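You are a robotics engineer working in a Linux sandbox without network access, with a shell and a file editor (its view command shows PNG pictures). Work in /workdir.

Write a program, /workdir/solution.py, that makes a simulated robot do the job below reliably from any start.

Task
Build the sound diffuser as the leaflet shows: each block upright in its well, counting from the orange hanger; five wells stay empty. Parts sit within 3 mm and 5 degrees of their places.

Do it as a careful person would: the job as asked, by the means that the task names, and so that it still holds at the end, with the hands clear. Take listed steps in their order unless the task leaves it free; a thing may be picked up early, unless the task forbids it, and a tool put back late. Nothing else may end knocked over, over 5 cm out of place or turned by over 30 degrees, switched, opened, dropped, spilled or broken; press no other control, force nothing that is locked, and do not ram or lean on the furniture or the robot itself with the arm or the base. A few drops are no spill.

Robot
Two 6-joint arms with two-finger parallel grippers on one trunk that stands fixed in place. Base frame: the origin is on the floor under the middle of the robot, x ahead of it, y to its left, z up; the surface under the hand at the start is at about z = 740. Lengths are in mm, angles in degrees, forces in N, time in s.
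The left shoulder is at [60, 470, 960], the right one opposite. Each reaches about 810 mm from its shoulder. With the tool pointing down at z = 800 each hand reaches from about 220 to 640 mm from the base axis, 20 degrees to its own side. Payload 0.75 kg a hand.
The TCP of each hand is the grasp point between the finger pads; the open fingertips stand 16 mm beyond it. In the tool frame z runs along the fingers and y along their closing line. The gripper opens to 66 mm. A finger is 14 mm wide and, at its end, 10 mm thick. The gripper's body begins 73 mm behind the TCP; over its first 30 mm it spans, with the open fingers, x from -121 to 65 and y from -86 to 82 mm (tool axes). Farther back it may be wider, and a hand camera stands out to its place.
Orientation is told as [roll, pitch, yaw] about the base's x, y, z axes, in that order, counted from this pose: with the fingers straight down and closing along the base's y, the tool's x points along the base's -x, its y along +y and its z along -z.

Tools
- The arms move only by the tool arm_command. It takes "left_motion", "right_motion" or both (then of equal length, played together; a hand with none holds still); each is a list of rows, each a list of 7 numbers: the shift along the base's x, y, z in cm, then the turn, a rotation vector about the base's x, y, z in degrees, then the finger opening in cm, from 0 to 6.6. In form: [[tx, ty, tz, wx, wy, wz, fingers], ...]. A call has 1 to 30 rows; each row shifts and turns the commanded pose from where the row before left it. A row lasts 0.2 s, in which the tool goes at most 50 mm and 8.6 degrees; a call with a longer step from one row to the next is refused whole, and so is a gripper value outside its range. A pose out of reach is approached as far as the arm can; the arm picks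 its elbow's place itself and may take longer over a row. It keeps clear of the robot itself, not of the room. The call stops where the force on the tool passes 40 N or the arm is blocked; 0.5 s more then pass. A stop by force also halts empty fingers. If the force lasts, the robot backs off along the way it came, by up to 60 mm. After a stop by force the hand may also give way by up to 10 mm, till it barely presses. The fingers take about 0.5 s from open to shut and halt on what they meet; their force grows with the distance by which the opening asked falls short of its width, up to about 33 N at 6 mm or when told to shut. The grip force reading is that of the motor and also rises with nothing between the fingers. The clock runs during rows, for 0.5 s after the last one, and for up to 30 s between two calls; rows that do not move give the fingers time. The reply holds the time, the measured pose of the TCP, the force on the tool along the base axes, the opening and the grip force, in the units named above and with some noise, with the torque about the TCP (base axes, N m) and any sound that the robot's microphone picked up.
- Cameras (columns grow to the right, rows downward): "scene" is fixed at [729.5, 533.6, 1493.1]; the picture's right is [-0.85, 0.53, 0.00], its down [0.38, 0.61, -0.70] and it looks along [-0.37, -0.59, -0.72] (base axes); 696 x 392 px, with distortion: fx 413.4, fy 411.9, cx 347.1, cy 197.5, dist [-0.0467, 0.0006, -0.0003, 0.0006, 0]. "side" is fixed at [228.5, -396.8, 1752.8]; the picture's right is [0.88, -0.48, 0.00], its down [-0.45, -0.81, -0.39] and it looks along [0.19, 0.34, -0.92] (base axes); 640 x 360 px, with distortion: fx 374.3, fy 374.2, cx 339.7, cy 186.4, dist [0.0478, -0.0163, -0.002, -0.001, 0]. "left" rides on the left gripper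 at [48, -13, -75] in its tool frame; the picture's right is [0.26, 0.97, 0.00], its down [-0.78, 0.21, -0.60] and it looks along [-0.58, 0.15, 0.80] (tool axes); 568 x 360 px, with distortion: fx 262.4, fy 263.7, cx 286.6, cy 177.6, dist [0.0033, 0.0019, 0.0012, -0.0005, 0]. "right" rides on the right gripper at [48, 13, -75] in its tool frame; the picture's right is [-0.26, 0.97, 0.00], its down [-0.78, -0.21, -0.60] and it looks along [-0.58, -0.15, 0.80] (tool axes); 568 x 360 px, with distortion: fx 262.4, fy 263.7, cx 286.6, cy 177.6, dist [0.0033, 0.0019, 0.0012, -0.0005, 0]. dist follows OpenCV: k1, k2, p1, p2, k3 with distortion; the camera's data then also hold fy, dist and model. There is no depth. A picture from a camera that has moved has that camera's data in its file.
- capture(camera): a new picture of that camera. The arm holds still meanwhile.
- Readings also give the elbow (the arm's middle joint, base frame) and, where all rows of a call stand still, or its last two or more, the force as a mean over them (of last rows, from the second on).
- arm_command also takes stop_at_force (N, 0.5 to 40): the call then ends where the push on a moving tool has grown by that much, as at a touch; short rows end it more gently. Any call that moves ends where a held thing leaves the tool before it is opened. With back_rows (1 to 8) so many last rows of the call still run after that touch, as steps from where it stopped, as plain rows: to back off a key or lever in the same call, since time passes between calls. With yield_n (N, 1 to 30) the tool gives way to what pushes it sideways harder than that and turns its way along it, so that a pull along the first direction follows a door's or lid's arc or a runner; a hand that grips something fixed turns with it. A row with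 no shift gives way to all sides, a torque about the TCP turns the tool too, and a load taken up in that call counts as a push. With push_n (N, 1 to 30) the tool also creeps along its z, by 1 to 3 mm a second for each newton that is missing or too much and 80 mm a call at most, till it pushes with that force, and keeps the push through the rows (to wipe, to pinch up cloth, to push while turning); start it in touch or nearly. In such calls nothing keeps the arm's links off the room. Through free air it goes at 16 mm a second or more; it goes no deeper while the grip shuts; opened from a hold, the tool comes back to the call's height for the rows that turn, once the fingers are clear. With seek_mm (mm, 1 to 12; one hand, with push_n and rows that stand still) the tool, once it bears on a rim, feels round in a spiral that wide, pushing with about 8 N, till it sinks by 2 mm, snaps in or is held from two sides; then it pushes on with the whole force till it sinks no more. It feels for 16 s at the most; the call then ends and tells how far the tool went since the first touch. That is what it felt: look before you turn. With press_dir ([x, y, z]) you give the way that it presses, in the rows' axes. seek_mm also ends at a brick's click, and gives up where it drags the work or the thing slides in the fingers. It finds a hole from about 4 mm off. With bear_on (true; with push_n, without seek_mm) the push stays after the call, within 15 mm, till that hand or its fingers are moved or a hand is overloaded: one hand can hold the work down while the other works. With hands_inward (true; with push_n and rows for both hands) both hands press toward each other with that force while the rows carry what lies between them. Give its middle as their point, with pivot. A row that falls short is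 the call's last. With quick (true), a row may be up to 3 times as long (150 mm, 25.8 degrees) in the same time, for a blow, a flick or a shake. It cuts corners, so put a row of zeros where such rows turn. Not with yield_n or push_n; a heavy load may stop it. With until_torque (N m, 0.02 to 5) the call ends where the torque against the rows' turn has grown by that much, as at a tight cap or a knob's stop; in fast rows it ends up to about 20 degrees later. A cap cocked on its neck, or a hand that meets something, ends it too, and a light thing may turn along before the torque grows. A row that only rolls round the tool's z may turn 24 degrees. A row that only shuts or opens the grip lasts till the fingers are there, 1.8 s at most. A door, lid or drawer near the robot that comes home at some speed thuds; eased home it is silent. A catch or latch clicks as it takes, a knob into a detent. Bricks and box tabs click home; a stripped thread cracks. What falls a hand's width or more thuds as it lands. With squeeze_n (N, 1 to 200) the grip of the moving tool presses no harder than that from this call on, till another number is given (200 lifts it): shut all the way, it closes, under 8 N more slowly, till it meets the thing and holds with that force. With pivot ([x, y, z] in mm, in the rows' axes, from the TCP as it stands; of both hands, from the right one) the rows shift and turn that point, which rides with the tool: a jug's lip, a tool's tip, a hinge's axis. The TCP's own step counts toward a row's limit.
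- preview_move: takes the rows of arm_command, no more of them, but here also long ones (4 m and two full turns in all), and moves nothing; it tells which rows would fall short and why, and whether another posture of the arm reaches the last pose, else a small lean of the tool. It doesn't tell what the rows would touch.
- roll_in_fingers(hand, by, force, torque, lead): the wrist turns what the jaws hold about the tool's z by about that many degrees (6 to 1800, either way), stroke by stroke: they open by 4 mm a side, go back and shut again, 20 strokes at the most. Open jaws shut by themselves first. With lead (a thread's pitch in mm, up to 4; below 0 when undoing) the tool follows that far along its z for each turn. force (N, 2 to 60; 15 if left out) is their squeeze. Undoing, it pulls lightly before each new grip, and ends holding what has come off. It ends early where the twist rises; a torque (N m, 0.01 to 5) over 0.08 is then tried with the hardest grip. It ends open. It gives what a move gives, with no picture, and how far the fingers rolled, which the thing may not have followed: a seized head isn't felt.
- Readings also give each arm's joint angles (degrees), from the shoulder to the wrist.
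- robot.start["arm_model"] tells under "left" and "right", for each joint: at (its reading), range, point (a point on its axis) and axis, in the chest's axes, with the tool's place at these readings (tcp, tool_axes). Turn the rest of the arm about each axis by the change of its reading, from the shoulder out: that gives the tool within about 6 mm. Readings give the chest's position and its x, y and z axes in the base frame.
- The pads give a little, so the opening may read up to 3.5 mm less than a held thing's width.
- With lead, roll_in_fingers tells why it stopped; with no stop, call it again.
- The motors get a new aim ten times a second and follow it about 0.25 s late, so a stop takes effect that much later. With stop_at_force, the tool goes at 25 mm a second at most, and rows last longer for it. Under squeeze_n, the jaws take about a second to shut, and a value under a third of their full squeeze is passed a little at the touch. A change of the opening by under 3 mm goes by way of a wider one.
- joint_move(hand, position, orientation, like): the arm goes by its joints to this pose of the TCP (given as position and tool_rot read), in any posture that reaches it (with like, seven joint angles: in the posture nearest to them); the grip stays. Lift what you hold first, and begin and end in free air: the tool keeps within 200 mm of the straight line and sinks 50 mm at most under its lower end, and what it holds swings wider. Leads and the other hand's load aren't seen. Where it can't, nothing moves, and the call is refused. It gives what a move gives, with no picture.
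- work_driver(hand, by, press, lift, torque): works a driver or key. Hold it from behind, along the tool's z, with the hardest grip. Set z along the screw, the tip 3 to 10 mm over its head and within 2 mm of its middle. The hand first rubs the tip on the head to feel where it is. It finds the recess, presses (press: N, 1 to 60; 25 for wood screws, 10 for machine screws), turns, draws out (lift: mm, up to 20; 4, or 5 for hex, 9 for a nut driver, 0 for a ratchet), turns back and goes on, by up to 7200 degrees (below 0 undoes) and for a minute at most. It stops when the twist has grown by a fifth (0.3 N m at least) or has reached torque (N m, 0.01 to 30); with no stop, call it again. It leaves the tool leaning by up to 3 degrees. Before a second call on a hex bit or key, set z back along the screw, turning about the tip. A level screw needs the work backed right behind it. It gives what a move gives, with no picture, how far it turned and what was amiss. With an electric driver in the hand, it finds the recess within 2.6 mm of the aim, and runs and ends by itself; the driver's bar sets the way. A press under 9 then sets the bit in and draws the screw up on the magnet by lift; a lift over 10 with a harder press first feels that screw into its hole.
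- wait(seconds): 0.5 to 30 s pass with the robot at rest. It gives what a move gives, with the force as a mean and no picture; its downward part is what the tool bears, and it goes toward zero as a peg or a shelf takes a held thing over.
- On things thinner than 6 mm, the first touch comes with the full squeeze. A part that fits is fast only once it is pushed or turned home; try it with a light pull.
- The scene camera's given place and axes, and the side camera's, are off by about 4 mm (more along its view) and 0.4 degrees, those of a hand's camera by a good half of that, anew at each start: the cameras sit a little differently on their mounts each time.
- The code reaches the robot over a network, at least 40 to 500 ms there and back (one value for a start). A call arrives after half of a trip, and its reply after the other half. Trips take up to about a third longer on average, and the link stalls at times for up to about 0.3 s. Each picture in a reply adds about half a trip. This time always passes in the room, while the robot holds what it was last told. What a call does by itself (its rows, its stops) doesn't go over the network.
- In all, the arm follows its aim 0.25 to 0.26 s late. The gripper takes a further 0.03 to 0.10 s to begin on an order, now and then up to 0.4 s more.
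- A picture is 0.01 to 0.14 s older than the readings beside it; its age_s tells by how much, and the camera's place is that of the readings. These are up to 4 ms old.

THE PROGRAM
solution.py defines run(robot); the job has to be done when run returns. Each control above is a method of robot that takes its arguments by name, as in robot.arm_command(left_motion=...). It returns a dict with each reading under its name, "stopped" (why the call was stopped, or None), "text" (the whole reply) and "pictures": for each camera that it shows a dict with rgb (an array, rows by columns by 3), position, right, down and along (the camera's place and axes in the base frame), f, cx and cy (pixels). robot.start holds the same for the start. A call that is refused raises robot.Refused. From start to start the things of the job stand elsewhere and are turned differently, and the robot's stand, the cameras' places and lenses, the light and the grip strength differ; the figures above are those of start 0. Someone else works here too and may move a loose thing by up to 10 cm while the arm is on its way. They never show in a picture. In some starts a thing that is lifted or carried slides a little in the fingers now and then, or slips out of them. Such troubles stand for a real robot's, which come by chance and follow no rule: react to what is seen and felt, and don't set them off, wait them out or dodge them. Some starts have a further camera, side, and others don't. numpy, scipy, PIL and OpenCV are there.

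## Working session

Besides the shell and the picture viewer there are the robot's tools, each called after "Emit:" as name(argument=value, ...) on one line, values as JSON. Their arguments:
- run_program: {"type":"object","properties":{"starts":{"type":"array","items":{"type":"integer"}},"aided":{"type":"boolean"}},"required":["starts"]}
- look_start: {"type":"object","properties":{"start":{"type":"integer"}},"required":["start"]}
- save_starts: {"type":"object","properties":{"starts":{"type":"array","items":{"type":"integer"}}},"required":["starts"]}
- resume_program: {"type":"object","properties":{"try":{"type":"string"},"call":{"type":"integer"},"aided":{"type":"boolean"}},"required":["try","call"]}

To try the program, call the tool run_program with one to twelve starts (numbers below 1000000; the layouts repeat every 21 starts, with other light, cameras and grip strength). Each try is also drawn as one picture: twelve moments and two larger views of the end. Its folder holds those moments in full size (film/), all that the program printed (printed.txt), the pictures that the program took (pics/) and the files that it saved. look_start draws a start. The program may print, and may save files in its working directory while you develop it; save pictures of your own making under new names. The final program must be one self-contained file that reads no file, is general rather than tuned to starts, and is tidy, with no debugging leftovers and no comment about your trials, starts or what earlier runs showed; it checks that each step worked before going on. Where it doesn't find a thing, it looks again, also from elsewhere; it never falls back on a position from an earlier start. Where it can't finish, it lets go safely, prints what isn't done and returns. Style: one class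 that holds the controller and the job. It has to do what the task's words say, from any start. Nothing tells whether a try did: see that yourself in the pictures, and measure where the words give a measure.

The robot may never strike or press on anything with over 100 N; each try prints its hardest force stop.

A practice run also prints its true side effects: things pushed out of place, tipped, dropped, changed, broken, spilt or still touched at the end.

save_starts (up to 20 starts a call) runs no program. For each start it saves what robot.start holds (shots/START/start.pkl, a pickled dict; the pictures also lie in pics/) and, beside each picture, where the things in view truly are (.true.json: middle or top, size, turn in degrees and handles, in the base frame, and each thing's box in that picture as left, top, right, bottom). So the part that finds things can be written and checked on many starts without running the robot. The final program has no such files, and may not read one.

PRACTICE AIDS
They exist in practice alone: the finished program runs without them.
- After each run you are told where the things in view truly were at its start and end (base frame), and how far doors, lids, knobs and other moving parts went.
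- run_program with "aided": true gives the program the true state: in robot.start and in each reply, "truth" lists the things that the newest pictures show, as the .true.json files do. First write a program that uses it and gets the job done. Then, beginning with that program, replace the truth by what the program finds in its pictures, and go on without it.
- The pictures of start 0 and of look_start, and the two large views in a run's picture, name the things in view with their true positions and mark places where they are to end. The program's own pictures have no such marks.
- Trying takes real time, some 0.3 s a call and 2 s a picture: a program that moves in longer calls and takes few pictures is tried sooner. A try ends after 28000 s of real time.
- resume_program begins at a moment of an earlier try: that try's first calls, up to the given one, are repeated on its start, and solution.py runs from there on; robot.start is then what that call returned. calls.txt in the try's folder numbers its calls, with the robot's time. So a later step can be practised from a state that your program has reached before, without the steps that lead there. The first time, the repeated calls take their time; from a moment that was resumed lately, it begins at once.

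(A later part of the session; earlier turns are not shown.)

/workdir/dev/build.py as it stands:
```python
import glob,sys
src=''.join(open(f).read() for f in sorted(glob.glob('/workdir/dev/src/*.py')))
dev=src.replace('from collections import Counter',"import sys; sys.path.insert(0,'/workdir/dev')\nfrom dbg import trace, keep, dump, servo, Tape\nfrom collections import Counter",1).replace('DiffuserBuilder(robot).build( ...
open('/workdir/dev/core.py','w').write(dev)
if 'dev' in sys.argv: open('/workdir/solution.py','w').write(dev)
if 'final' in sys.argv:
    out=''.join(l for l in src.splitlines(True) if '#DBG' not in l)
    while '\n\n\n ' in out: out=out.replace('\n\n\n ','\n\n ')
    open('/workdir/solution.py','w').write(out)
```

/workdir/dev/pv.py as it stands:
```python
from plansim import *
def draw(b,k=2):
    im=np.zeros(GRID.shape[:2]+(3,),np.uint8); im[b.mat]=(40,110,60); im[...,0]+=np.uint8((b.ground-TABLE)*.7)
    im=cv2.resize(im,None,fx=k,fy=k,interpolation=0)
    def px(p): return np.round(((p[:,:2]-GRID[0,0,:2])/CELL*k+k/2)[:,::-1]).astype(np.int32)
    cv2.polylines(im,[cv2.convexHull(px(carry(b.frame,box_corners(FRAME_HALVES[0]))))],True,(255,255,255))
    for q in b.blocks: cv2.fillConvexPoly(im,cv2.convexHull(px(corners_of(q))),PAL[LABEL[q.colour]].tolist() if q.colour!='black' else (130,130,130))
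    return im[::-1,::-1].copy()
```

```bash
cd /workdir/dev; rm -rf src_ctx7; cp -r src src_ctx7; python build.py final; grep -c DBG ../solution.py; python -c "import ast;ast.parse(open('/workdir/solution.py').read())"; du -sh ../runs/* | sort -h | tail -30; df -h /workdir | tail -1; cat dbg.py; cat ins.py
```

```text
0
1.4M	../runs/007_start0
1.4M	../runs/007_start2
1.4M	../runs/007_start3
1.4M	../runs/012_start6
1.4M	../runs/012_start8
1.4M	../runs/013_start11
1.4M	../runs/013_start12
1.4M	../runs/013_start9
1.5M	../runs/012_start5
1.5M	../runs/013_start10
100M	../runs/021_start27
101M	../runs/021_start26
101M	../runs/021_start30
103M	../runs/021_start25
104M	../runs/021_start28
260M	../runs/022_start31
269M	../runs/022_start39
305M	../runs/022_start36
312M	../runs/021_start23
312M	../runs/022_start38
315M	../runs/022_start34
315M	../runs/022_start40
316M	../runs/022_start35
320M	../runs/022_start32
323M	../runs/021_start24
325M	../runs/021_start22
337M	../runs/022_start37
536M	../runs/022_start29
616M	../runs/022_start41
803M	../runs/022_start54
/dev/vda        252G  7.7G   74G  10% /
import os,pickle,time,io
os.environ['OMP_NUM_THREADS']=os.environ['OPENBLAS_NUM_THREADS']='1'
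import numpy as np, cv2
cv2.setNumThreads(1)
np.set_printoptions(linewidth=250,suppress=True,precision=1)
LIVE='/runs/' in os.getcwd()
OUT=open('out.txt','w') if LIVE else None
S={'call':0,'n':0,'quiet':False,'hook':None}
import json
DROPS=json.load(open('/workdir/dev/drops.json')).get(os.getcwd().split('start')[-1],[]) if LIVE else []
S['move']=0; S['due']=None
def trace(*a):
    if a[0]=='MOVE': S['move']+=1; S['due']=None
    if a[0]=='  gripped': S['due']=dict(map(tuple,DROPS)).get(S['move'])
    if not S['quiet']: print('%4d'%S['call'],*a,file=OUT,flush=True)
class Pk(pickle.Pickler):
    def persistent_id(self,o): return 'robot' if isinstance(o,Tape) else None
    def reducer_override(self,o):
        if type(o).__name__=='DiffuserBuilder': return (dict,(list(o.__dict__.items()),))
        return NotImplemented
class Up(pickle.Unpickler):
    def persistent_load(self,p): return None
def dump(name,o):
    if LIVE:
        with open('%s_%04d.pkl'%(name,S['call']),'wb') as f: Pk(f).dump(o)
def undump(path): return Up(open(path,'rb')).load()
def keep(b,view):
    view.call=S['call']
    if LIVE:
        os.makedirs('views',exist_ok=True)
        with open('views/%04d.pkl'%S['call'],'wb') as f: Pk(f).dump((view,b.frame,b.blocks,{n:{k:v for k,v in vars(a).items() if k!='sightings'} for n,a in b.arms.items()}))
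class Tape:
    def __init__(s,robot): s.robot=robot; s.start=robot.start; s.Refused=robot.Refused
    def __getattr__(s,name):
        def call(**k):
            S['call']+=1
            if name=='arm_command' and S['due'] is not None:
                S['due']-=1
                if S['due']==0:
                    S['due']=None; (key,rows),=k.items()
                    r=s.robot.arm_command(**{key:rows[:min(len(rows)//2+1,22)]+[[0]*6+[5.0]]*3+[[0]*6+[2.8]]*4}); r=dict(r); r['stopped']='test drop'
                    trace('TESTDROP',r['text'][-200:].replace('\n',' | ')); return r
            r=getattr(s.robot,name)(**k)
            if r.get('stopped') or 'sound' in r.get('text','').lower() or 'short' in r.get('text','').lower(): trace('TEXT',name,r.get('stopped'),'|',[l for l in r['text'].split('\n') if not l.startswith(('left_','right_','chest','time_s'))])
            return r
        return call
def servo(b,arm,rows,last,reply):
    if LIVE:
        with open('servo.pkl','ab') as f: pickle.dump((S['call'],arm.name,np.array(rows),last,arm.q,arm.read,arm.drag,arm.lead,arm.force,reply[arm.name+'_wrist_torque'],b.load(arm),arm.gap,reply[arm.name+'_grip_force'],reply['time_s']),f)
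import sys,re,glob
# one line per move
for run in sys.argv[1:]:
  for d in sorted(glob.glob(f'/workdir/runs/{run}*')):
    print('==',d.split('/')[-1]); line=''
    for l in open(d+'/out.txt'):
        w=l.split()
        if len(w)<2: continue
        k=w[1]
        if k=='MOVE':
            if line: print(line)
            m=re.match(r'\s*(\d+) MOVE (\w+) (\w)\w+ tilt (\S+) open (\S+) from .* to (\(\(\d, \d\)|\[.*\]) ?',l)
            line='%s %s %s t%d%s %s:'%(m[1],m[2],m[3],float(m[4]),'' if m[5]=='54.0' else ' sk',m[6].replace('((','(') if m[6][0]=='(' else 'table')
        elif k=='hover': line+=' h'
        elif k=='dip': line+='.'
        elif k=='slide': line+='s%.0f'%float(re.search(r'depth (\S+)',l)[1])
        elif k=='down': line+='D%.0f'%float(re.search(r'depth (\S+)',l)[1])
        elif k=='upright': line+=' U%.0f'%float(re.search(r'depth (\S+)',l)[1])
        elif k=='grip' and 'SLID' in l: line+=' <%s>'%re.search(r'slide (\S+)',l)[1]
        elif k=='TROUBLE': line+=' !'+' '.join(w[2:])[:50]+'@'+w[0]
        elif k=='survey': line+=' S'+''.join(re.findall(r'\d',l.split('survey')[1]))
    print(line)
```

Emit:
run_program(starts=[42,43])

```text
start 42: the program ran to its end; ended at 1532 s after 751 calls; force stops 0; side effects: none; picture: runs/023_start42/film.png
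truly, at the start (base frame, mm): diffuser block middle [398.0, 86.0, 780.0], turned 3.0 degrees; diffuser block middle [483.0, -323.0, 767.0], turned 89.0 degrees; diffuser block middle [705.0, -368.0, 792.0], turned -60.0 degrees; diffuser block middle [305.0, -101.0, 755.0], turned -154.0 degrees; diffuser block middle [343.0, 207.0, 755.0], turned 22.0 degrees; diffuser block middle [373.0, -420.0, 792.0], turned 69.0 degrees; diffuser block middle [317.0, 69.0, 780.0], turned -147.0 degrees; diffuser block middle [507.0, -397.0, 767.0], turned 130.0 degrees; diffuser block middle [417.0, -270.0, 792.0], turned -167.0 degrees; diffuser block middle [504.0, -246.0, 767.0], turned -69.0 degrees; diffuser block middle [469.0, 140.0, 755.0], turned -113.0 degrees; diffuser block middle [509.0, 239.0, 780.0], turned -49.0 degrees; diffuser block middle [562.0, 177.0, 780.0], turned 178.0 degrees; diffuser block middle [643.0, 201.0, 755.0], turned 0.0 degrees; diffuser block middle [325.0, -282.0, 767.0], turned -39.0 degrees; diffuser block middle [600.0, -392.0, 792.0], turned -150.0 degrees
truly, at the end (base frame, mm): diffuser block middle [421.0, -37.0, 798.0], turned -91.0 degrees; diffuser block middle [463.0, -37.0, 785.0], turned 89.0 degrees; diffuser block middle [463.0, 4.0, 810.0], turned -91.0 degrees; diffuser block middle [545.0, -165.0, 773.0], turned -91.0 degrees; diffuser block middle [506.0, 4.0, 773.0], turned 90.0 degrees; diffuser block middle [419.0, -164.0, 810.0], turned 89.0 degrees; diffuser block middle [504.0, -80.0, 798.0], turned 180.0 degrees; diffuser block middle [547.0, -80.0, 785.0], turned 89.0 degrees; diffuser block middle [377.0, -79.0, 810.0], turned 180.0 degrees; diffuser block middle [379.0, 6.0, 785.0], turned 0.0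 degrees; diffuser block middle [378.0, -37.0, 773.0], turned -90.0 degrees; diffuser block middle [378.0, -121.0, 798.0], turned -91.0 degrees; diffuser block middle [462.0, -164.0, 798.0], turned 89.0 degrees; diffuser block middle [420.0, -79.0, 773.0], turned -91.0 degrees; diffuser block middle [419.0, -121.0, 785.0], turned -1.0 degrees; diffuser block middle [505.0, -38.0, 810.0], turned -91.0 degrees
The diffuser is complete.

start 43: the program ran to its end; ended at 1430 s after 778 calls; force stops 0; side effects: none; picture: runs/023_start43/film.png
truly, at the start (base frame, mm): diffuser block middle [338.0, 325.0, 780.0], turned 42.0 degrees; diffuser block middle [562.0, -198.0, 767.0], turned 90.0 degrees; diffuser block middle [443.0, -170.0, 792.0], turned 62.0 degrees; diffuser block middle [296.0, -38.0, 755.0], turned 8.0 degrees; diffuser block middle [429.0, 267.0, 755.0], turned 141.0 degrees; diffuser block middle [647.0, -226.0, 792.0], turned -37.0 degrees; diffuser block middle [618.0, 302.0, 780.0], turned -142.0 degrees; diffuser block middle [489.0, -281.0, 767.0], turned 21.0 degrees; diffuser block middle [343.0, -280.0, 792.0], turned -35.0 degrees; diffuser block middle [645.0, -365.0, 767.0], turned -128.0 degrees; diffuser block middle [314.0, 123.0, 755.0], turned 13.0 degrees; diffuser block middle [549.0, 290.0, 780.0], turned 164.0 degrees; diffuser block middle [669.0, 143.0, 780.0], turned 175.0 degrees; diffuser block middle [688.0, 224.0, 755.0], turned -96.0 degrees; diffuser block middle [534.0, -130.0, 767.0], turned -127.0 degrees; diffuser block middle [725.0, -294.0, 792.0], turned 68.0 degrees
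truly, at the end (base frame, mm): diffuser block middle [377.0, -21.0, 798.0], turned -2.0 degrees; diffuser block middle [464.0, 62.0, 785.0], turned 0.0 degrees; diffuser block middle [378.0, 22.0, 810.0], turned 89.0 degrees; diffuser block middle [545.0, -67.0, 773.0], turned -2.0 degrees; diffuser block middle [462.0, -22.0, 773.0], turned -2.0 degrees; diffuser block middle [546.0, -24.0, 810.0], turned -92.0 degrees; diffuser block middle [461.0, -65.0, 798.0], turned 89.0 degrees; diffuser block middle [503.0, -66.0, 785.0], turned -1.0 degrees; diffuser block middle [464.0, 104.0, 810.0], turned 88.0 degrees; diffuser block middle [419.0, -21.0, 785.0], turned -92.0 degrees; diffuser block middle [507.0, 102.0, 773.0], turned -2.0 degrees; diffuser block middle [422.0, 63.0, 798.0], turned 178.0 degrees; diffuser block middle [505.0, 18.0, 798.0], turned 179.0 degrees; diffuser block middle [379.0, 64.0, 773.0], turned -92.0 degrees; diffuser block middle [381.0, 106.0, 785.0], turned 89.0 degrees; diffuser block middle [506.0, 61.0, 810.0], turned 178.0 degrees
The diffuser is complete.
```

```bash
cd /workdir/dev; for d in ../runs/021_* ../runs/022_*; do echo "== $d $(grep -c MOVE $d/out.txt) moves"; grep -n "SLID\|leaves\|left the\|TEXT" $d/out.txt | cut -c1-220; done; cat sl.py; grep -n "SHUT =\|SHUT=\|, SHUT" src_ctx*/a_geometry.py; grep -n "step=18" src_ctx*/*.py
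```

```text
== ../runs/021_start22 27 moves
156: 219   grip [ 0.1  0.1 -2.7 -0.1 -0.5  0.1] 58 61 1.00 0 slide 2.7 SLID 
460: 640   grip [ 0.9 -0.1  0.1 -0.2 -2.3  0.2] 61 62 0.95 0 slide 3.1 SLID 
512: 703   grip [ 1.2  0.4 -0.6  0.  -1.   0. ] 58 62 1.00 0 slide 2.2 SLID 
516: 706   grip [ 1.  -0.  -0.6  0.  -1.9  0.1] 65 65 1.00 0 slide 2.8 SLID 
538: 734   grip [-0.2  0.1 -2.7  0.1  0.   0. ] 98 98 1.00 0 slide 2.7 SLID 
== ../runs/021_start23 25 moves
175: 270 TEXT arm_command stopped in row 10 (left hand): the held thing left the tool; the commanded pose is now the measured one | ["left joints allow a turn about the tool's z of: [120.0, -220.0]", 'stopped in row 10 (
176: 270 TROUBLE the left arm fell short: stopped in row 10 (left hand): the held thing left the tool; the commanded pose is now the measured one
265: 389   grip [-0.5  0.4 -3.2 -0.1 -0.5 -0.2] 71 75 1.00 1 slide 3.3 SLID 
335: 485   grip [ 1.9  0.  -4.1 -0.1 -4.   0.2] 65 74 1.00 1 slide 5.6 SLID 
427: 607   grip [-1.5  0.2  0.6  0.2  1.2 -0. ] 45 55 1.00 0 slide 2.4 SLID 
431: 610   grip [ 1.8 -0.2 -1.9  0.  -1.8  0.1] 45 56 1.00 5 slide 3.6 SLID 
530: 737   grip [ 1.3  0.5 -1.1  0.3 -1.9 -0.2] 73 74 1.00 0 slide 3.4 SLID 
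== ../runs/021_start24 25 moves
140: 217   grip [ 1.8 -0.9 -0.4 -0.  -1.5  0.2] 43 50 1.00 1 slide 2.4 SLID 
409: 594   grip [-1.3 -0.2  0.6  0.   1.3 -0. ] 53 58 1.00 0 slide 2.3 SLID 
421: 607   grip [-1.  -0.3 -2.1 -0.2  0.7  0. ] 44 57 1.00 13 slide 2.6 SLID 
431: 621   grip [ 1.9 -0.1 -0.8 -0.1 -1.3 -0. ] 52 57 1.00 0 slide 2.9 SLID 
436: 625   grip [ 0.9  0.1 -0.3 -0.  -2.5 -0.1] 51 60 1.00 3 slide 2.7 SLID 
557: 802   grip [-2.3  0.3  0.5  0.3  1.3 -0.1] 56 57 1.00 0 slide 3.6 SLID 
== ../runs/021_start25 26 moves
397: 573   grip [-2.1 -0.1  0.5 -0.1  0.6  0.1] 59 59 1.00 0 slide 2.6 SLID 
418: 602   grip [-1.7  0.2  0.8  0.   1.3 -0. ] 56 58 1.00 0 slide 3.0 SLID 
423: 606   grip [ 1.2 -0.1 -0.4 -0.  -1.7 -0. ] 60 60 1.00 0 slide 2.8 SLID 
544: 761   grip [-1.3 -0.2 -0.1 -0.3  1.7  0.1] 62 62 1.00 0 slide 2.9 SLID 
== ../runs/021_start26 25 moves
298: 423   grip [-2.2  0.3  0.6 -0.2  1.3 -0. ] 56 58 1.00 0 slide 3.1 SLID 
302: 426   grip [ 1.  -0.2 -0.3 -0.2 -1.6 -0. ] 53 58 1.00 0 slide 2.2 SLID 
318: 451   grip [-1.1 -0.1  0.6 -0.1  1.4 -0.1] 55 58 1.00 0 slide 2.2 SLID 
322: 455   grip [ 0.7  0.  -0.3  0.1 -2.1 -0.1] 56 59 1.00 0 slide 2.2 SLID 
493: 693   grip [-1.2  0.1  0.5  0.   0.8  0.1] 55 60 1.00 0 slide 2.0 SLID 
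519: 722   grip [-2.2  0.2  0.6  0.1  1.1 -0.1] 57 59 1.00 0 slide 3.2 SLID 
525: 726   grip [ 0.8 -0.1 -0.5 -0.  -1.6 -0. ] 58 59 1.00 0 slide 2.3 SLID 
== ../runs/021_start27 25 moves
108: 173   grip [-2.2  0.9  0.2 -0.1  0.4 -0.1] 45 52 1.00 0 slide 2.5 SLID 
156: 243   grip [ 3.1 -0.7 -0.9  0.1 -1.   0.1] 44 51 0.88 0 slide 3.6 SLID 
342: 502   grip [-2.4  1.   1.2  0.2  1.3 -0.3] 56 61 1.00 0 slide 3.7 SLID 
346: 505   grip [ 1.7 -0.9 -0.7 -0.2 -1.4  0.2] 59 65 1.00 0 slide 3.0 SLID 
388: 564   grip [-2.   0.2  0.4 -0.  -0.3  0. ] 58 59 1.00 0 slide 2.2 SLID 
== ../runs/021_start28 25 moves
97: 159   grip [-1.9  0.2 -0.9 -0.1  1.9  0. ] 51 53 1.00 0 slide 2.6 SLID 
259: 387   grip [ 0.  -0.  -4.3 -0.1 -0.1 -0. ] 73 76 1.00 1 slide 4.3 SLID 
316: 466   grip [-1.2 -0.1  0.6 -0.1  1.3 -0.1] 61 62 1.00 0 slide 2.2 SLID 
320: 469   grip [ 1.1 -0.1 -2.3  0.  -1.1 -0.1] 51 61 1.00 0 slide 3.0 SLID 
348: 507   grip [ 0.7  0.3 -1.   0.2 -2.  -0.1] 65 67 1.00 0 slide 2.4 SLID 
372: 538   grip [ 0.8 -0.2 -3.1 -0.1 -0.9  0.1] 60 66 1.00 0 slide 3.4 SLID 
431: 622   grip [ 0.7  0.3 -4.   0.2 -0.7 -0.2] 53 60 1.00 1 slide 4.2 SLID 
== ../runs/021_start30 24 moves
63: 106   grip [-0.1  0.2 -3.2 -0.1 -1.3  0. ] 58 61 0.87 0 slide 3.3 SLID 
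113: 173   grip [-0.5  0.1  1.8 -0.  -1.7 -0.1] 25 29 1.00 0 slide 2.0 SLID 
171: 261   grip [ 0.9  0.2 -1.5 -0.  -3.8 -0.1] 58 61 1.00 0 slide 2.4 SLID 
250: 369   grip [ 0.2 -0.  -4.7 -0.2 -1.   0.1] 72 75 1.00 0 slide 4.7 SLID 
283: 414   grip [ 0.   0.  -4.8 -0.1 -0.3  0.1] 70 77 1.00 1 slide 4.8 SLID 
299: 437   grip [-1.6  0.4  0.7  0.1  0.9 -0.1] 52 59 0.95 0 slide 2.4 SLID 
419: 602   grip [ 0.8  0.1  0.5 -0.1 -1.6  0. ] 57 62 1.00 0 slide 2.3 SLID 
516: 717   grip [ 3.  -0.3  0.7 -0.1 -4.6  0. ] 47 59 1.00 13 slide 7.3 SLID 
520: 720   grip [ 1.6  0.1 -0.3 -0.1 -1.1  0. ] 55 59 1.00 0 slide 2.6 SLID 
== ../runs/022_start29 25 moves
228: 328   grip [ 0.7  0.1 -2.4  0.1 -2.2 -0. ] 58 61 1.00 0 slide 2.9 SLID 
272: 384   grip [-2.  -0.  -1.3 -0.   4.7  0. ] 27 30 1.00 11 slide 4.5 SLID 
296: 416   grip [ 0.3 -0.1 -3.7  0.1  0.3 -0. ] 64 65 1.00 1 slide 3.8 SLID 
398: 543 TEXT arm_command stopped in row 9 (right hand): the held thing left the tool; the commanded pose is now the measured one | ["right joints allow a turn about the tool's z of: [210.0, -140.0]", 'stopped in row 9 (
399: 543 TROUBLE the right arm fell short: stopped in row 9 (right hand): the held thing left the tool; the commanded pose is now the measured one
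445: 613 TEXT arm_command stopped in row 9 (right hand): the held thing left the tool; the commanded pose is now the measured one | ["right joints allow a turn about the tool's z of: [200.0, -140.0]", 'stopped in row 9 (
446: 613 TROUBLE the right arm fell short: stopped in row 9 (right hand): the held thing left the tool; the commanded pose is now the measured one
== ../runs/022_start31 22 moves
128: 191   grip [-1.  -0.2 -1.9 -0.   2.7 -0. ] 59 63 1.00 0 slide 2.5 SLID 
130: 193   grip [-0.2 -0.  -4.2  0.1  1.6 -0. ] 61 63 1.00 0 slide 4.3 SLID 
150: 222   grip [-0.8  0.3 -4.7 -0.   1.6 -0.1] 49 59 1.00 1 slide 4.9 SLID 
182: 269   grip [-0.7  0.7 -2.7 -0.   0.7 -0.2] 56 59 1.00 0 slide 2.9 SLID 
316: 439   grip [-1.3 -0.1  0.6 -0.2  1.3 -0. ] 57 58 1.00 0 slide 2.3 SLID 
433: 589   grip [-0.7 -0.3 -0.6 -0.2  3.7  0. ] 58 60 1.00 0 slide 3.3 SLID 
453: 616   grip [ 3.1  0.1  0.2  0.  -4.6 -0.1] 52 64 0.94 0 slide 7.3 SLID 
457: 619   grip [ 0.9  0.  -1.3  0.  -0.9  0. ] 55 67 0.81 0 slide 2.1 SLID 
461: 623   grip [-0.5  0.1 -5.7  0.1  0.2 -0. ] 69 69 1.00 1 slide 5.8 SLID 
== ../runs/022_start32 25 moves
64: 108   grip [-0.8 -0.3 -2.3 -0.   1.3  0.1] 48 51 1.00 0 slide 2.6 SLID 
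177: 261   grip [-0.  -0.3 -4.2 -0.2 -0.2  0. ] 88 90 1.00 0 slide 4.3 SLID 
214: 311   grip [ 0.9  0.2 -1.8  0.2  0.2 -0.2] 59 67 1.00 0 slide 2.1 SLID 
360: 509   grip [-0.9 -0.1 -3.  -0.1  0.3 -0. ] 57 64 1.00 1 slide 3.2 SLID 
468: 650   grip [ 1.   0.3 -0.2  0.3 -1.5 -0. ] 57 63 1.00 0 slide 2.1 SLID 
485: 676   grip [-2.4  0.4 -5.3  0.   2.1 -0. ] 58 62 1.00 1 slide 6.9 SLID 
517: 714   grip [-0.1  0.3 -2.7  0.3 -0.1 -0.2] 103 110 1.00 0 slide 2.7 SLID 
566: 770   grip [ 1.6 -0.2 -0.1 -0.1 -1.4  0.1] 61 62 1.00 0 slide 2.9 SLID 
== ../runs/022_start34 26 moves
== ../runs/022_start35 26 moves
77: 125   grip [ 1.4  0.1  0.3  0.1 -1.6 -0.1] 37 46 1.00 3 slide 2.2 SLID 
240: 338   grip [-2.1 -0.2  0.1 -0.1  0.8  0.1] 58 65 1.00 0 slide 2.5 SLID 
414: 569   grip [-1.8 -0.3  0.8 -0.1  1.6 -0. ] 61 62 1.00 0 slide 3.0 SLID 
== ../runs/022_start36 24 moves
65: 107   grip [-1.2  0.  -4.2  0.   1.2  0.2] 57 61 1.00 1 slide 4.4 SLID 
87: 138   grip [ 1.8 -0.1 -2.8  0.  -3.2 -0.1] 42 53 1.00 13 slide 3.8 SLID 
246: 346   grip [ 1.5 -0.3 -1.1 -0.  -0.5 -0.1] 56 65 1.00 0 slide 2.1 SLID 
362: 498   grip [-1.2 -0.1  0.5 -0.   1.3 -0. ] 55 59 1.00 0 slide 2.1 SLID 
386: 528   grip [ 0.1 -0.4 -2.7 -0.3 -0.2  0. ] 72 81 1.00 3 slide 2.8 SLID 
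416: 571   grip [ 0.2 -0.2 -4.  -0.1 -0.6  0.3] 86 92 1.00 0 slide 4.0 SLID 
439: 600   grip [ 0.9 -0.2 -0.4 -0.2 -1.9  0.2] 63 65 1.00 0 slide 2.3 SLID 
481: 654   grip [ 0.3  0.6 -2.1  0.5 -0.2 -0. ] 108 110 1.00 0 slide 2.4 SLID 
501: 678   grip [-1.2  0.2  0.7  0.1  1.   0. ] 63 63 1.00 0 slide 2.2 SLID 
506: 682   grip [ 1.2 -0.1 -0.5 -0.1 -1.3  0.1] 64 65 1.00 0 slide 2.4 SLID 
524: 707   grip [-3.   0.3  0.5 -0.1  1.4 -0.1] 59 61 1.00 0 slide 4.3 SLID 
527: 709   grip [ 3.6  0.4  0.2  0.2 -3.9 -0. ] 59 61 1.00 0 slide 7.2 SLID 
530: 711   grip [ 0.9 -0.1 -0.6 -0.  -2.   0. ] 52 63 1.00 0 slide 2.8 SLID 
== ../runs/022_start37 28 moves
64: 104   grip [-0.4  0.1 -2.  -0.  -0.1  0.1] 94 109 1.00 0 slide 2.0 SLID 
76: 122   grip [ 0.3  0.2 -2.3 -0.   0.5 -0.1] 51 59 1.00 0 slide 2.4 SLID 
88: 139   grip [ 0.3  0.1 -4.8 -0.1 -1.5 -0. ] 55 62 1.00 1 slide 4.8 SLID 
113: 170   grip [-0.4 -0.  -2.4 -0.   0.6 -0. ] 42 50 1.00 0 slide 2.5 SLID 
182: 262 TEXT arm_command stopped in row 10 (left hand): the held thing left the tool; the commanded pose is now the measured one | ["left joints allow a turn about the tool's z of: [120.0, -220.0]", 'stopped in row 10 (
183: 262 TROUBLE the left arm fell short: stopped in row 10 (left hand): the held thing left the tool; the commanded pose is now the measured one
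293: 402   grip [-2.  -0.   0.  -0.   2.6  0.2] 68 70 1.00 0 slide 3.3 SLID 
505: 683   grip [ 2.6  0.4 -2.1  0.1 -1.1 -0.2] 55 58 1.00 0 slide 4.2 SLID 
627: 841   grip [-0.9 -0.1 -4.5 -0.2  0.9  0.1] 83 83 1.00 0 slide 4.8 SLID 
== ../runs/022_start38 25 moves
395: 537   grip [-0.4  0.1 -5.9 -0.   1.4 -0. ] 34 35 1.00 3 slide 6.1 SLID 
437: 588   grip [-0.2 -0.5 -2.3 -0.6  0.3 -0.2] 99 107 1.00 0 slide 2.6 SLID 
459: 617   grip [-1.7  0.2 -3.1  0.   2.  -0.2] 56 64 1.00 0 slide 4.6 SLID 
463: 620   grip [ 1.1  0.2 -0.7  0.2 -1.3 -0.1] 64 67 1.00 0 slide 2.5 SLID 
482: 644 TEXT arm_command stopped in row 10 (right hand): the held thing left the tool; the commanded pose is now the measured one | ["right joints allow a turn about the tool's z of: [200.0, -140.0]", 'stopped in row 10
483: 644 TROUBLE the right arm fell short: stopped in row 10 (right hand): the held thing left the tool; the commanded pose is now the measured one
541: 720   grip [ 1.7  0.4 -3.2  0.5 -1.7 -0. ] 95 96 1.00 0 slide 4.6 SLID 
564: 750   grip [ 0.7  0.1 -0.5 -0.5 -2.1  0.1] 51 62 0.94 0 slide 2.7 SLID 
== ../runs/022_start39 23 moves
306: 417   grip [-1.3 -0.1  0.6  0.   1.3 -0. ] 60 63 1.00 0 slide 2.4 SLID 
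439: 597   grip [-1.1  0.1  0.4 -0.   1.   0. ] 54 61 1.00 0 slide 2.0 SLID 
444: 601   grip [ 1.1 -0.  -0.2 -0.  -1.2  0.1] 62 62 1.00 1 slide 2.1 SLID 
446: 603   grip [ 0.5 -0.1  1.3 -0.1 -1.7  0.1] 54 64 1.00 0 slide 2.4 SLID 
448: 605   grip [-0.9  0.2 -1.1  0.1  1.7 -0. ] 61 61 1.00 0 slide 2.7 SLID 
464: 625   grip [-1.6  0.1 -0.3  0.   1.9 -0.1] 57 61 1.00 0 slide 3.4 SLID 
469: 629   grip [ 1.1  0.   0.2 -0.  -1.5  0.1] 60 62 1.00 0 slide 2.5 SLID 
== ../runs/022_start40 24 moves
258: 358   grip [-1.4  0.3  0.3  0.2  1.3 -0. ] 57 63 1.00 0 slide 2.1 SLID 
358: 491   grip [ 1.5  0.2 -3.5  0.1  1.  -0.1] 54 65 1.00 0 slide 4.0 SLID 
398: 544   grip [ 1.5  0.2 -2.5  0.2 -2.7 -0.2] 71 75 1.00 0 slide 4.3 SLID 
494: 667   grip [-2.4 -0.2 -3.4  0.   4.1 -0. ] 54 55 1.00 1 slide 6.2 SLID 
498: 671   grip [ 0.8  0.  -0.3  0.1 -2.1 -0.1] 45 57 1.00 13 slide 2.3 SLID 
514: 696   grip [-1.4  0.1  0.5 -0.4  0.9 -0. ] 55 56 1.00 0 slide 2.3 SLID 
519: 701   grip [ 1.1 -0.1 -0.4 -0.3 -1.6 -0. ] 56 56 1.00 0 slide 2.6 SLID 
554: 747   grip [ 3.1 -0.1 -1.3  0.1 -3.1 -0. ] 67 67 1.00 0 slide 6.1 SLID 
576: 775   grip [ 0.1  0.3 -3.9  0.3 -0.1 -0.1] 74 74 1.00 1 slide 4.0 SLID 
== ../runs/022_start41 35 moves
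== ../runs/022_start54 19 moves
62: 103 TEXT arm_command stopped in row 10 (right hand): the held thing left the tool; the commanded pose is now the measured one | ["right joints allow a turn about the tool's z of: [170.0, -170.0]", 'heard: thud, thud,
63: 103 TROUBLE the right arm fell short: stopped in row 10 (right hand): the held thing left the tool; the commanded pose is now the measured one
153: 244   grip [-1.1  0.  -3.7  0.1  2.1 -0.1] 54 54 1.00 1 slide 4.0 SLID 
263: 382   grip [ 0.6 -0.1 -1.5  0.  -1.7 -0.1] 58 66 0.98 0 slide 2.1 SLID 
334: 469   grip [-1.2  0.1 -3.3 -0.   2.3  0.2] 53 65 1.00 1 slide 4.0 SLID 
357: 497   grip [-0.9  0.1 -0.6 -0.   2.1 -0. ] 26 30 1.00 10 slide 2.0 SLID 
461: 636   grip [-1.3 -0.1  0.4 -0.1  1.1 -0. ] 64 65 1.00 0 slide 2.1 SLID 
467: 641   grip [ 1.   0.2 -0.3  0.2 -1.4 -0. ] 59 64 1.00 0 slide 2.1 SLID 
from dv import *
def servo_log(run):
    R=[]
    with open(f'../runs/{run}/servo.pkl','rb') as f:
        while True:
            try: R.append(pickle.load(f))
            except EOFError: return R
if __name__=='__main__':
    run,a,b=sys.argv[1],int(sys.argv[2]),int(sys.argv[3])
    for call,arm,rows,last,q,read,drag,lead,force,tq,load,gap,gf,t in servo_log(run):
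        sh=np.array([60,-470*SIDE[arm],960.])
        if a<=call<=b: print(call,arm,len(rows),'cmd',backward(sh,last).round(1),'q',q.round(1),'drag',drag.astype(int),'lead',lead.round(1),'F',force,gap,t)
src_ctx3/a_geometry.py:43:OPEN, AJAR, SHUT = 66.0, 54.0, 28.0
src_ctx5/a_geometry.py:52:OPEN, AJAR, SHUT = 66.0, 54.0, 28.0
src_ctx7/a_geometry.py:54:OPEN, AJAR, SHUT = 66.0, 54.0, 28.0
src_ctx3/c_class.py:165:            self.glide(arm, self.above(arm, self.tool(arm)), step=18)
src_ctx5/c_class.py:170:            self.glide(arm, self.above(arm, self.tool(arm)), step=18)
src_ctx7/c_class.py:179:            self.glide(arm, self.above(arm, self.tool(arm)), step=18)
```

```bash
cd /workdir/dev; python ins.py 022_start41 022_start29 022_start54; grep -n "strangers" ../runs/022_start41/out.txt | awk '{print $2,$4,$5,$6}' | tr '\n' ';'; cat vv.py ww.py dv.py
```

```text
== 022_start41
 S5554 S5555
128 red r t5 table:
146 black r t30 table:
163 red r t10 table:
180 yellow r t52 (0, 4): h..s12 U9
207 yellow l t20 (2, 3): h...s6D6D11 U10
239 yellow l t10 (1, 0): h..s4D9 U8
268 yellow l t5 (3, 2): h..s4D8 U9
295 blue l t5 table:
314 yellow l t50 (4, 1): h...s4D4 h.s4D5D8 U7
351 red r t35 (1, 4): h.s7D12 U6
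377 red r t10 table: !something on the table has been moved@388 S5555
457 red r t5 table:
473 red l t40 (0, 2): h..s10 U9
499 red r t30 (3, 3): h.s10 U9
525 red r t0 table: !something on the table has been moved@528 S5555
588 red r t0 table: !something on the table has been moved@600 S5554 S5554 S5555
736 red r t0 table:
752 red l t30 (2, 1): h..s7 U10
778 black r t25 table:
798 black r t52 table:
818 red r t45 table:
838 red l t35 (4, 0): h..s3D3 h h h..s6D9 U11
898 blue l t40 (2, 4): h..s9 U10
922 blue l t35 (1, 2): h.s10 U11
946 blue l t25 (0, 0): h.s6D8 U10
970 blue l t15 (4, 3): h..s7 U10
995 blue l t5 (3, 1): h.s6D10 U9
1019 black l t55 (0, 3): h..s8 U10
1047 black r t30 (3, 4): h..s11 U11
1073 black r t0 table: !something on the table has been moved@1075 S5555
1135 black r t0 table:
1153 black l t25 (1, 1): h.s7D7 U9
1180 black r t35 (4, 2): h....s8 U11
1210 black r t25 table:
1226 black l t10 (2, 0): h h..s4D9 U10
== 022_start29
 S5555
94 black r t5 table:
113 yellow r t25 (0, 4): h..s7 U11
138 yellow l t30 (2, 3): h.s6D8 U9
165 yellow l t10 (1, 0): h.s8 U10
191 yellow l t10 (3, 2): h.s5D9 U9
216 black r t0 table:
237 yellow r t25 (4, 1): h.s10 U10
259 red l t47 (0, 2): h..s12 U8
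285 red r t10 (3, 3): h.s4D8 U11
313 red r t30 (1, 4): <2.9> h..s7D9 U11
342 red r t40 (2, 1): h...s12 U10
370 red r t-30 (4, 0): <4.5> h..s6D14 U8
399 blue l t35 (1, 2): <3.8> h...s4 h..s12 U12
443 blue l t25 (0, 0): h..s8 U11
469 blue l t10 (3, 1): h..s6D11 U11
495 blue r t40 (2, 4): h h..s6D11 U12
532 blue r t45 (4, 3): !the right arm fell short: stopped in row 9 (right @543 S5555
602 blue r t40 (4, 3): !the right arm fell short: stopped in row 9 (right @613 S5555
672 yellow r t-20 table:
691 red r t20 table:
711 blue l t35 table:
730 red l t35 sk table: !something on the table has been moved@733 S5555
792 yellow r t35 (0, 4): h...s11 U10
822 red r t20 (1, 4): h...s5D8 U11
851 blue l t35 (1, 2): h..s7 U12 !no arm can move the blue block@878 S5555 !no arm can move the blue block@938 S5555 !no arm can move the blue block@997 S5555 !no arm can move the blue block@1056
== 022_start54
 S5555
94 blue r t5 table: !the right arm fell short: stopped in row 10 (right@103 S5545 S5545 S5545
231 yellow r t25 (0, 4): <4.0> h..s3D7D9 U11
263 yellow l t25 (2, 3): h..s9 U11
292 yellow l t5 (3, 2): h..s8 U10
319 yellow l t30 (1, 0): h.s7D8 U10
343 yellow l t15 (4, 1): h..s8 U10
369 red l t35 (0, 2): <2.1> h...s10 U8
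397 red r t10 (3, 3): h.s10 U10
421 red r t25 (1, 4): h....s4D10 U11
453 red r t30 (2, 1): <4.0> h..s11 U10
483 red r t-30 (4, 0): <2.0> h..s6D12 U10
510 blue l t35 (1, 2): h.s9 U12
536 blue l t57 sk table:
556 blue l t20 (0, 0): h h..s6D9 U10
592 blue l t40 (2, 4): h..s8 U9
623 blue l t47 (3, 1): <2.1> <2.1> h.s6D10 U12 !a blue block is missing@654 S5555
713 blue r t5 (4, 3): !a blue block is not where it should be@719 S5545 S5545 S5545 !a blue block is missing@847 S5545 S5545 S5545 !a blue block is missing@977 S5545 S5545 S5555
1105 blue r t5 (4, 3): !a blue block is not where it should be@1111 S5545 S5545 S5555
1238 blue r t5 (4, 3): !a blue block is not where it should be@1244
132 1 3 1318;140 0 27 678;149 0 0 307;157 0 0 7;166 0 0 1108;174 0 58 828;184 0 0 112;212 5 0 386;242 0 0 1142;272 0 0 1206;298 0 0 1106;306 0 0 462;317 0 0 57;356 0 0 536;380 0 0 796;388 0 201 485;394 0 0 1038;459 12 31 1118;467 0 0 510;478 0 0 326;504 0 39 797;528 15 102 1455;592 38 0 1445;600 0 109 521;606 0 1 992;738 1 5 1344;746 1 0 894;757 0 0 628;783 0 0 216;792 0 0 180;801 0 0 2;810 0 0 0;822 0 0 249;832 0 0 17;843 0 0 708;901 0 0 198;926 0 0 605;949 0 0 377;973 11 2 777;998 0 0 840;strangers 0 0 ;strangers 17 284 ;strangers 65 884 ;strangers 12 1142 ;strangers 57 1043 ;strangers 0 574 ;strangers 0 315 ;strangers 0 688 ;strangers 27 45 ;strangers 0 629 ;from dv import *
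from dbg import undump
def load(run,call): return undump(glob.glob(f'../runs/{run}/views/{call:04d}.pkl')[0])
def panel(v,blocks,frame=None,k=1):
    im=big(v,k); im=np.uint8(255*(im/255.)**0.6)
    for b in blocks:
        _,px,_,_=edge_sites(v,b.pose,partial(block_edges,half_size(b.colour)),[o for o in blocks if o is not b]); dots(im,px[::2],(255,0,255),k)
    return np.hstack([im,cv2.resize(PAL[v.labels],None,fx=k,fy=k,interpolation=0)])
if __name__=='__main__':
    R=[]
    for a in sys.argv[1:]:
        run,call=a.split(':'); v,f,B,A=load(run,int(call)); R.append(panel(v,B))
    cv2.imwrite('z.png',np.vstack(R)[...,::-1])
from pv import *
import dbg,copy; dbg.S['quiet']=True
d,V=undump(sorted(glob.glob('../runs/021_start22/survey_*.pkl'))[0])
def state(n):
    b=builder(copy.deepcopy(d))
    for c in HEIGHT:
        for k,w in zip([k for k in b.blocks if k.colour==c],[WELLS[c][i] for i in (0,3,1,2,4)]):
            if n>0: k.well=w; k.pose=b.frame@in_well(w,c); n-=1
    b.map_room(V); return b
def sim(b,most=12):
    for _ in range(most):
        c=next(filter(b.open_wells,HEIGHT),None)
        if c is None: print('DONE',end=''); break
        t=time.process_time()
        try: m=b.plan_move(c)
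        except RuntimeError as e: print('FAIL',e,end=''); break
        print('%s%s>%s(%.0fs)'%(m.block.colour,'*'*int(b.off_frame(m.start[:3,3])<0),m.well or 'T',time.process_time()-t),end=' ',flush=True)
        m.block.pose=m.end; m.block.well=m.well; m.block.spread=STANDING
    print()
if sys.argv[1]=='a':
  for w,corner in (((0,3),(-1,0)),((1,4),(0,1)),((2,2),(0,1)),((3,1),(1,0)),((3,3),(-1,0))):
    b=state(2); k=next(k for k in b.blocks if k.well is None and k.colour=='yellow')
    k.pose=b.frame@in_well(w,'yellow',0,corner,4,9,14); k.spread=FALLEN; sim(b,4)
else:
  for c,w in (('yellow',(2,3)),('red',(2,1)),('blue',(1,2))):
    b=state(20); k=next(k for k in b.blocks if k.well==w); k.well=None; k.pose=pose((400,-230,TABLE+HEIGHT[c]/2)); sim(b,24)
import os
os.environ['OMP_NUM_THREADS']=os.environ['OPENBLAS_NUM_THREADS']='1'
from core import *
from lib import sheet
import pickle, json, glob, time
np.set_printoptions(linewidth=200,suppress=True,precision=2)
def log(run,s): return pickle.load(open(f'/workdir/runs/{run:03d}_start{s}/log.pkl','rb'))
PAL=np.array([(40,110,60),(255,220,0),(230,30,30),(40,90,255),(0,0,0),(220,220,220),(150,0,150)],np.uint8)
def dots(im,uv,col=(255,0,0),k=2):
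    for u in uv:
        if abs(u).max()<5000: cv2.circle(im,tuple(np.round((u+.5)*k-.5).astype(int).tolist()),1,col,-1)
def big(v,k=2): return cv2.resize(v.rgb,None,fx=k,fy=k,interpolation=cv2.INTER_CUBIC)
def scatter(x,y,c,title='',W=260,H=240):
    im=np.full((H,W,3),255,np.uint8); x0,x1,y0,y1=x.min(),x.max()+1e-6,y.min(),y.max()+1e-6
    for a,b,k in zip(x,y,c): cv2.circle(im,(int(8+(a-x0)/(x1-x0)*(W-16)),int(H-18-(b-y0)/(y1-y0)*(H-36))),1,(220,0,0) if k>0 else (0,0,220),-1)
    cv2.putText(im,'%s y %.2f..%.2f'%(title,y0,y1),(2,12),0,.42,(0,0,0)); cv2.putText(im,'x %.2f..%.2f'%(x0,x1),(2,H-3),0,.42,(0,0,0)); im[:,-1]=im[-1]=0; return im
```

```bash
cd /workdir/dev; python vv.py 022_start41:388 022_start41:528 022_start41:600 022_start41:1075; cat pv.py; sed -n '/ 377 MOVE/,/ 388 TROUBLE/p' ../runs/022_start41/out.txt
```

```text
from plansim import *
def draw(b,k=2):
    im=np.zeros(GRID.shape[:2]+(3,),np.uint8); im[b.mat]=(40,110,60); im[...,0]+=np.uint8((b.ground-TABLE)*.7)
    im=cv2.resize(im,None,fx=k,fy=k,interpolation=0)
    def px(p): return np.round(((p[:,:2]-GRID[0,0,:2])/CELL*k+k/2)[:,::-1]).astype(np.int32)
    cv2.polylines(im,[cv2.convexHull(px(carry(b.frame,box_corners(FRAME_HALVES[0]))))],True,(255,255,255))
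    for q in b.blocks: cv2.fillConvexPoly(im,cv2.convexHull(px(corners_of(q))),PAL[LABEL[q.colour]].tolist() if q.colour!='black' else (130,130,130))
    return im[::-1,::-1].copy()
 377 MOVE red right tilt 10.0 open 54.0 from [ 499. -281.] -38 to [496. -88.] 56 cost 2.7
 377   hold 6 [0.4 0.4 0.4 0.4]
 380   strangers 0 0 796
 382   confirm [-0.   0.2  0.1  0.  -0.  -0. ] 95 96 1.00
 383    settle [-0.7  0.8  0.8] [-0.3 -0.2  0.2] F [ 2.1 -0.4  3.5]
 385   gripped 36.9 lies [-0.8 -0.3  0.6 -0.1 -0.4  0.3] fit [ 0.2  0.2 -0.8  0.  -0.3 -0.1] 66 66
 388   grip [ 0.1 -0.1  0.1 -0.   0.3  0.1] 60 66 1.00 0 slide 0.2  
 388   strangers 0 201 485
 388 TROUBLE something on the table has been moved
```

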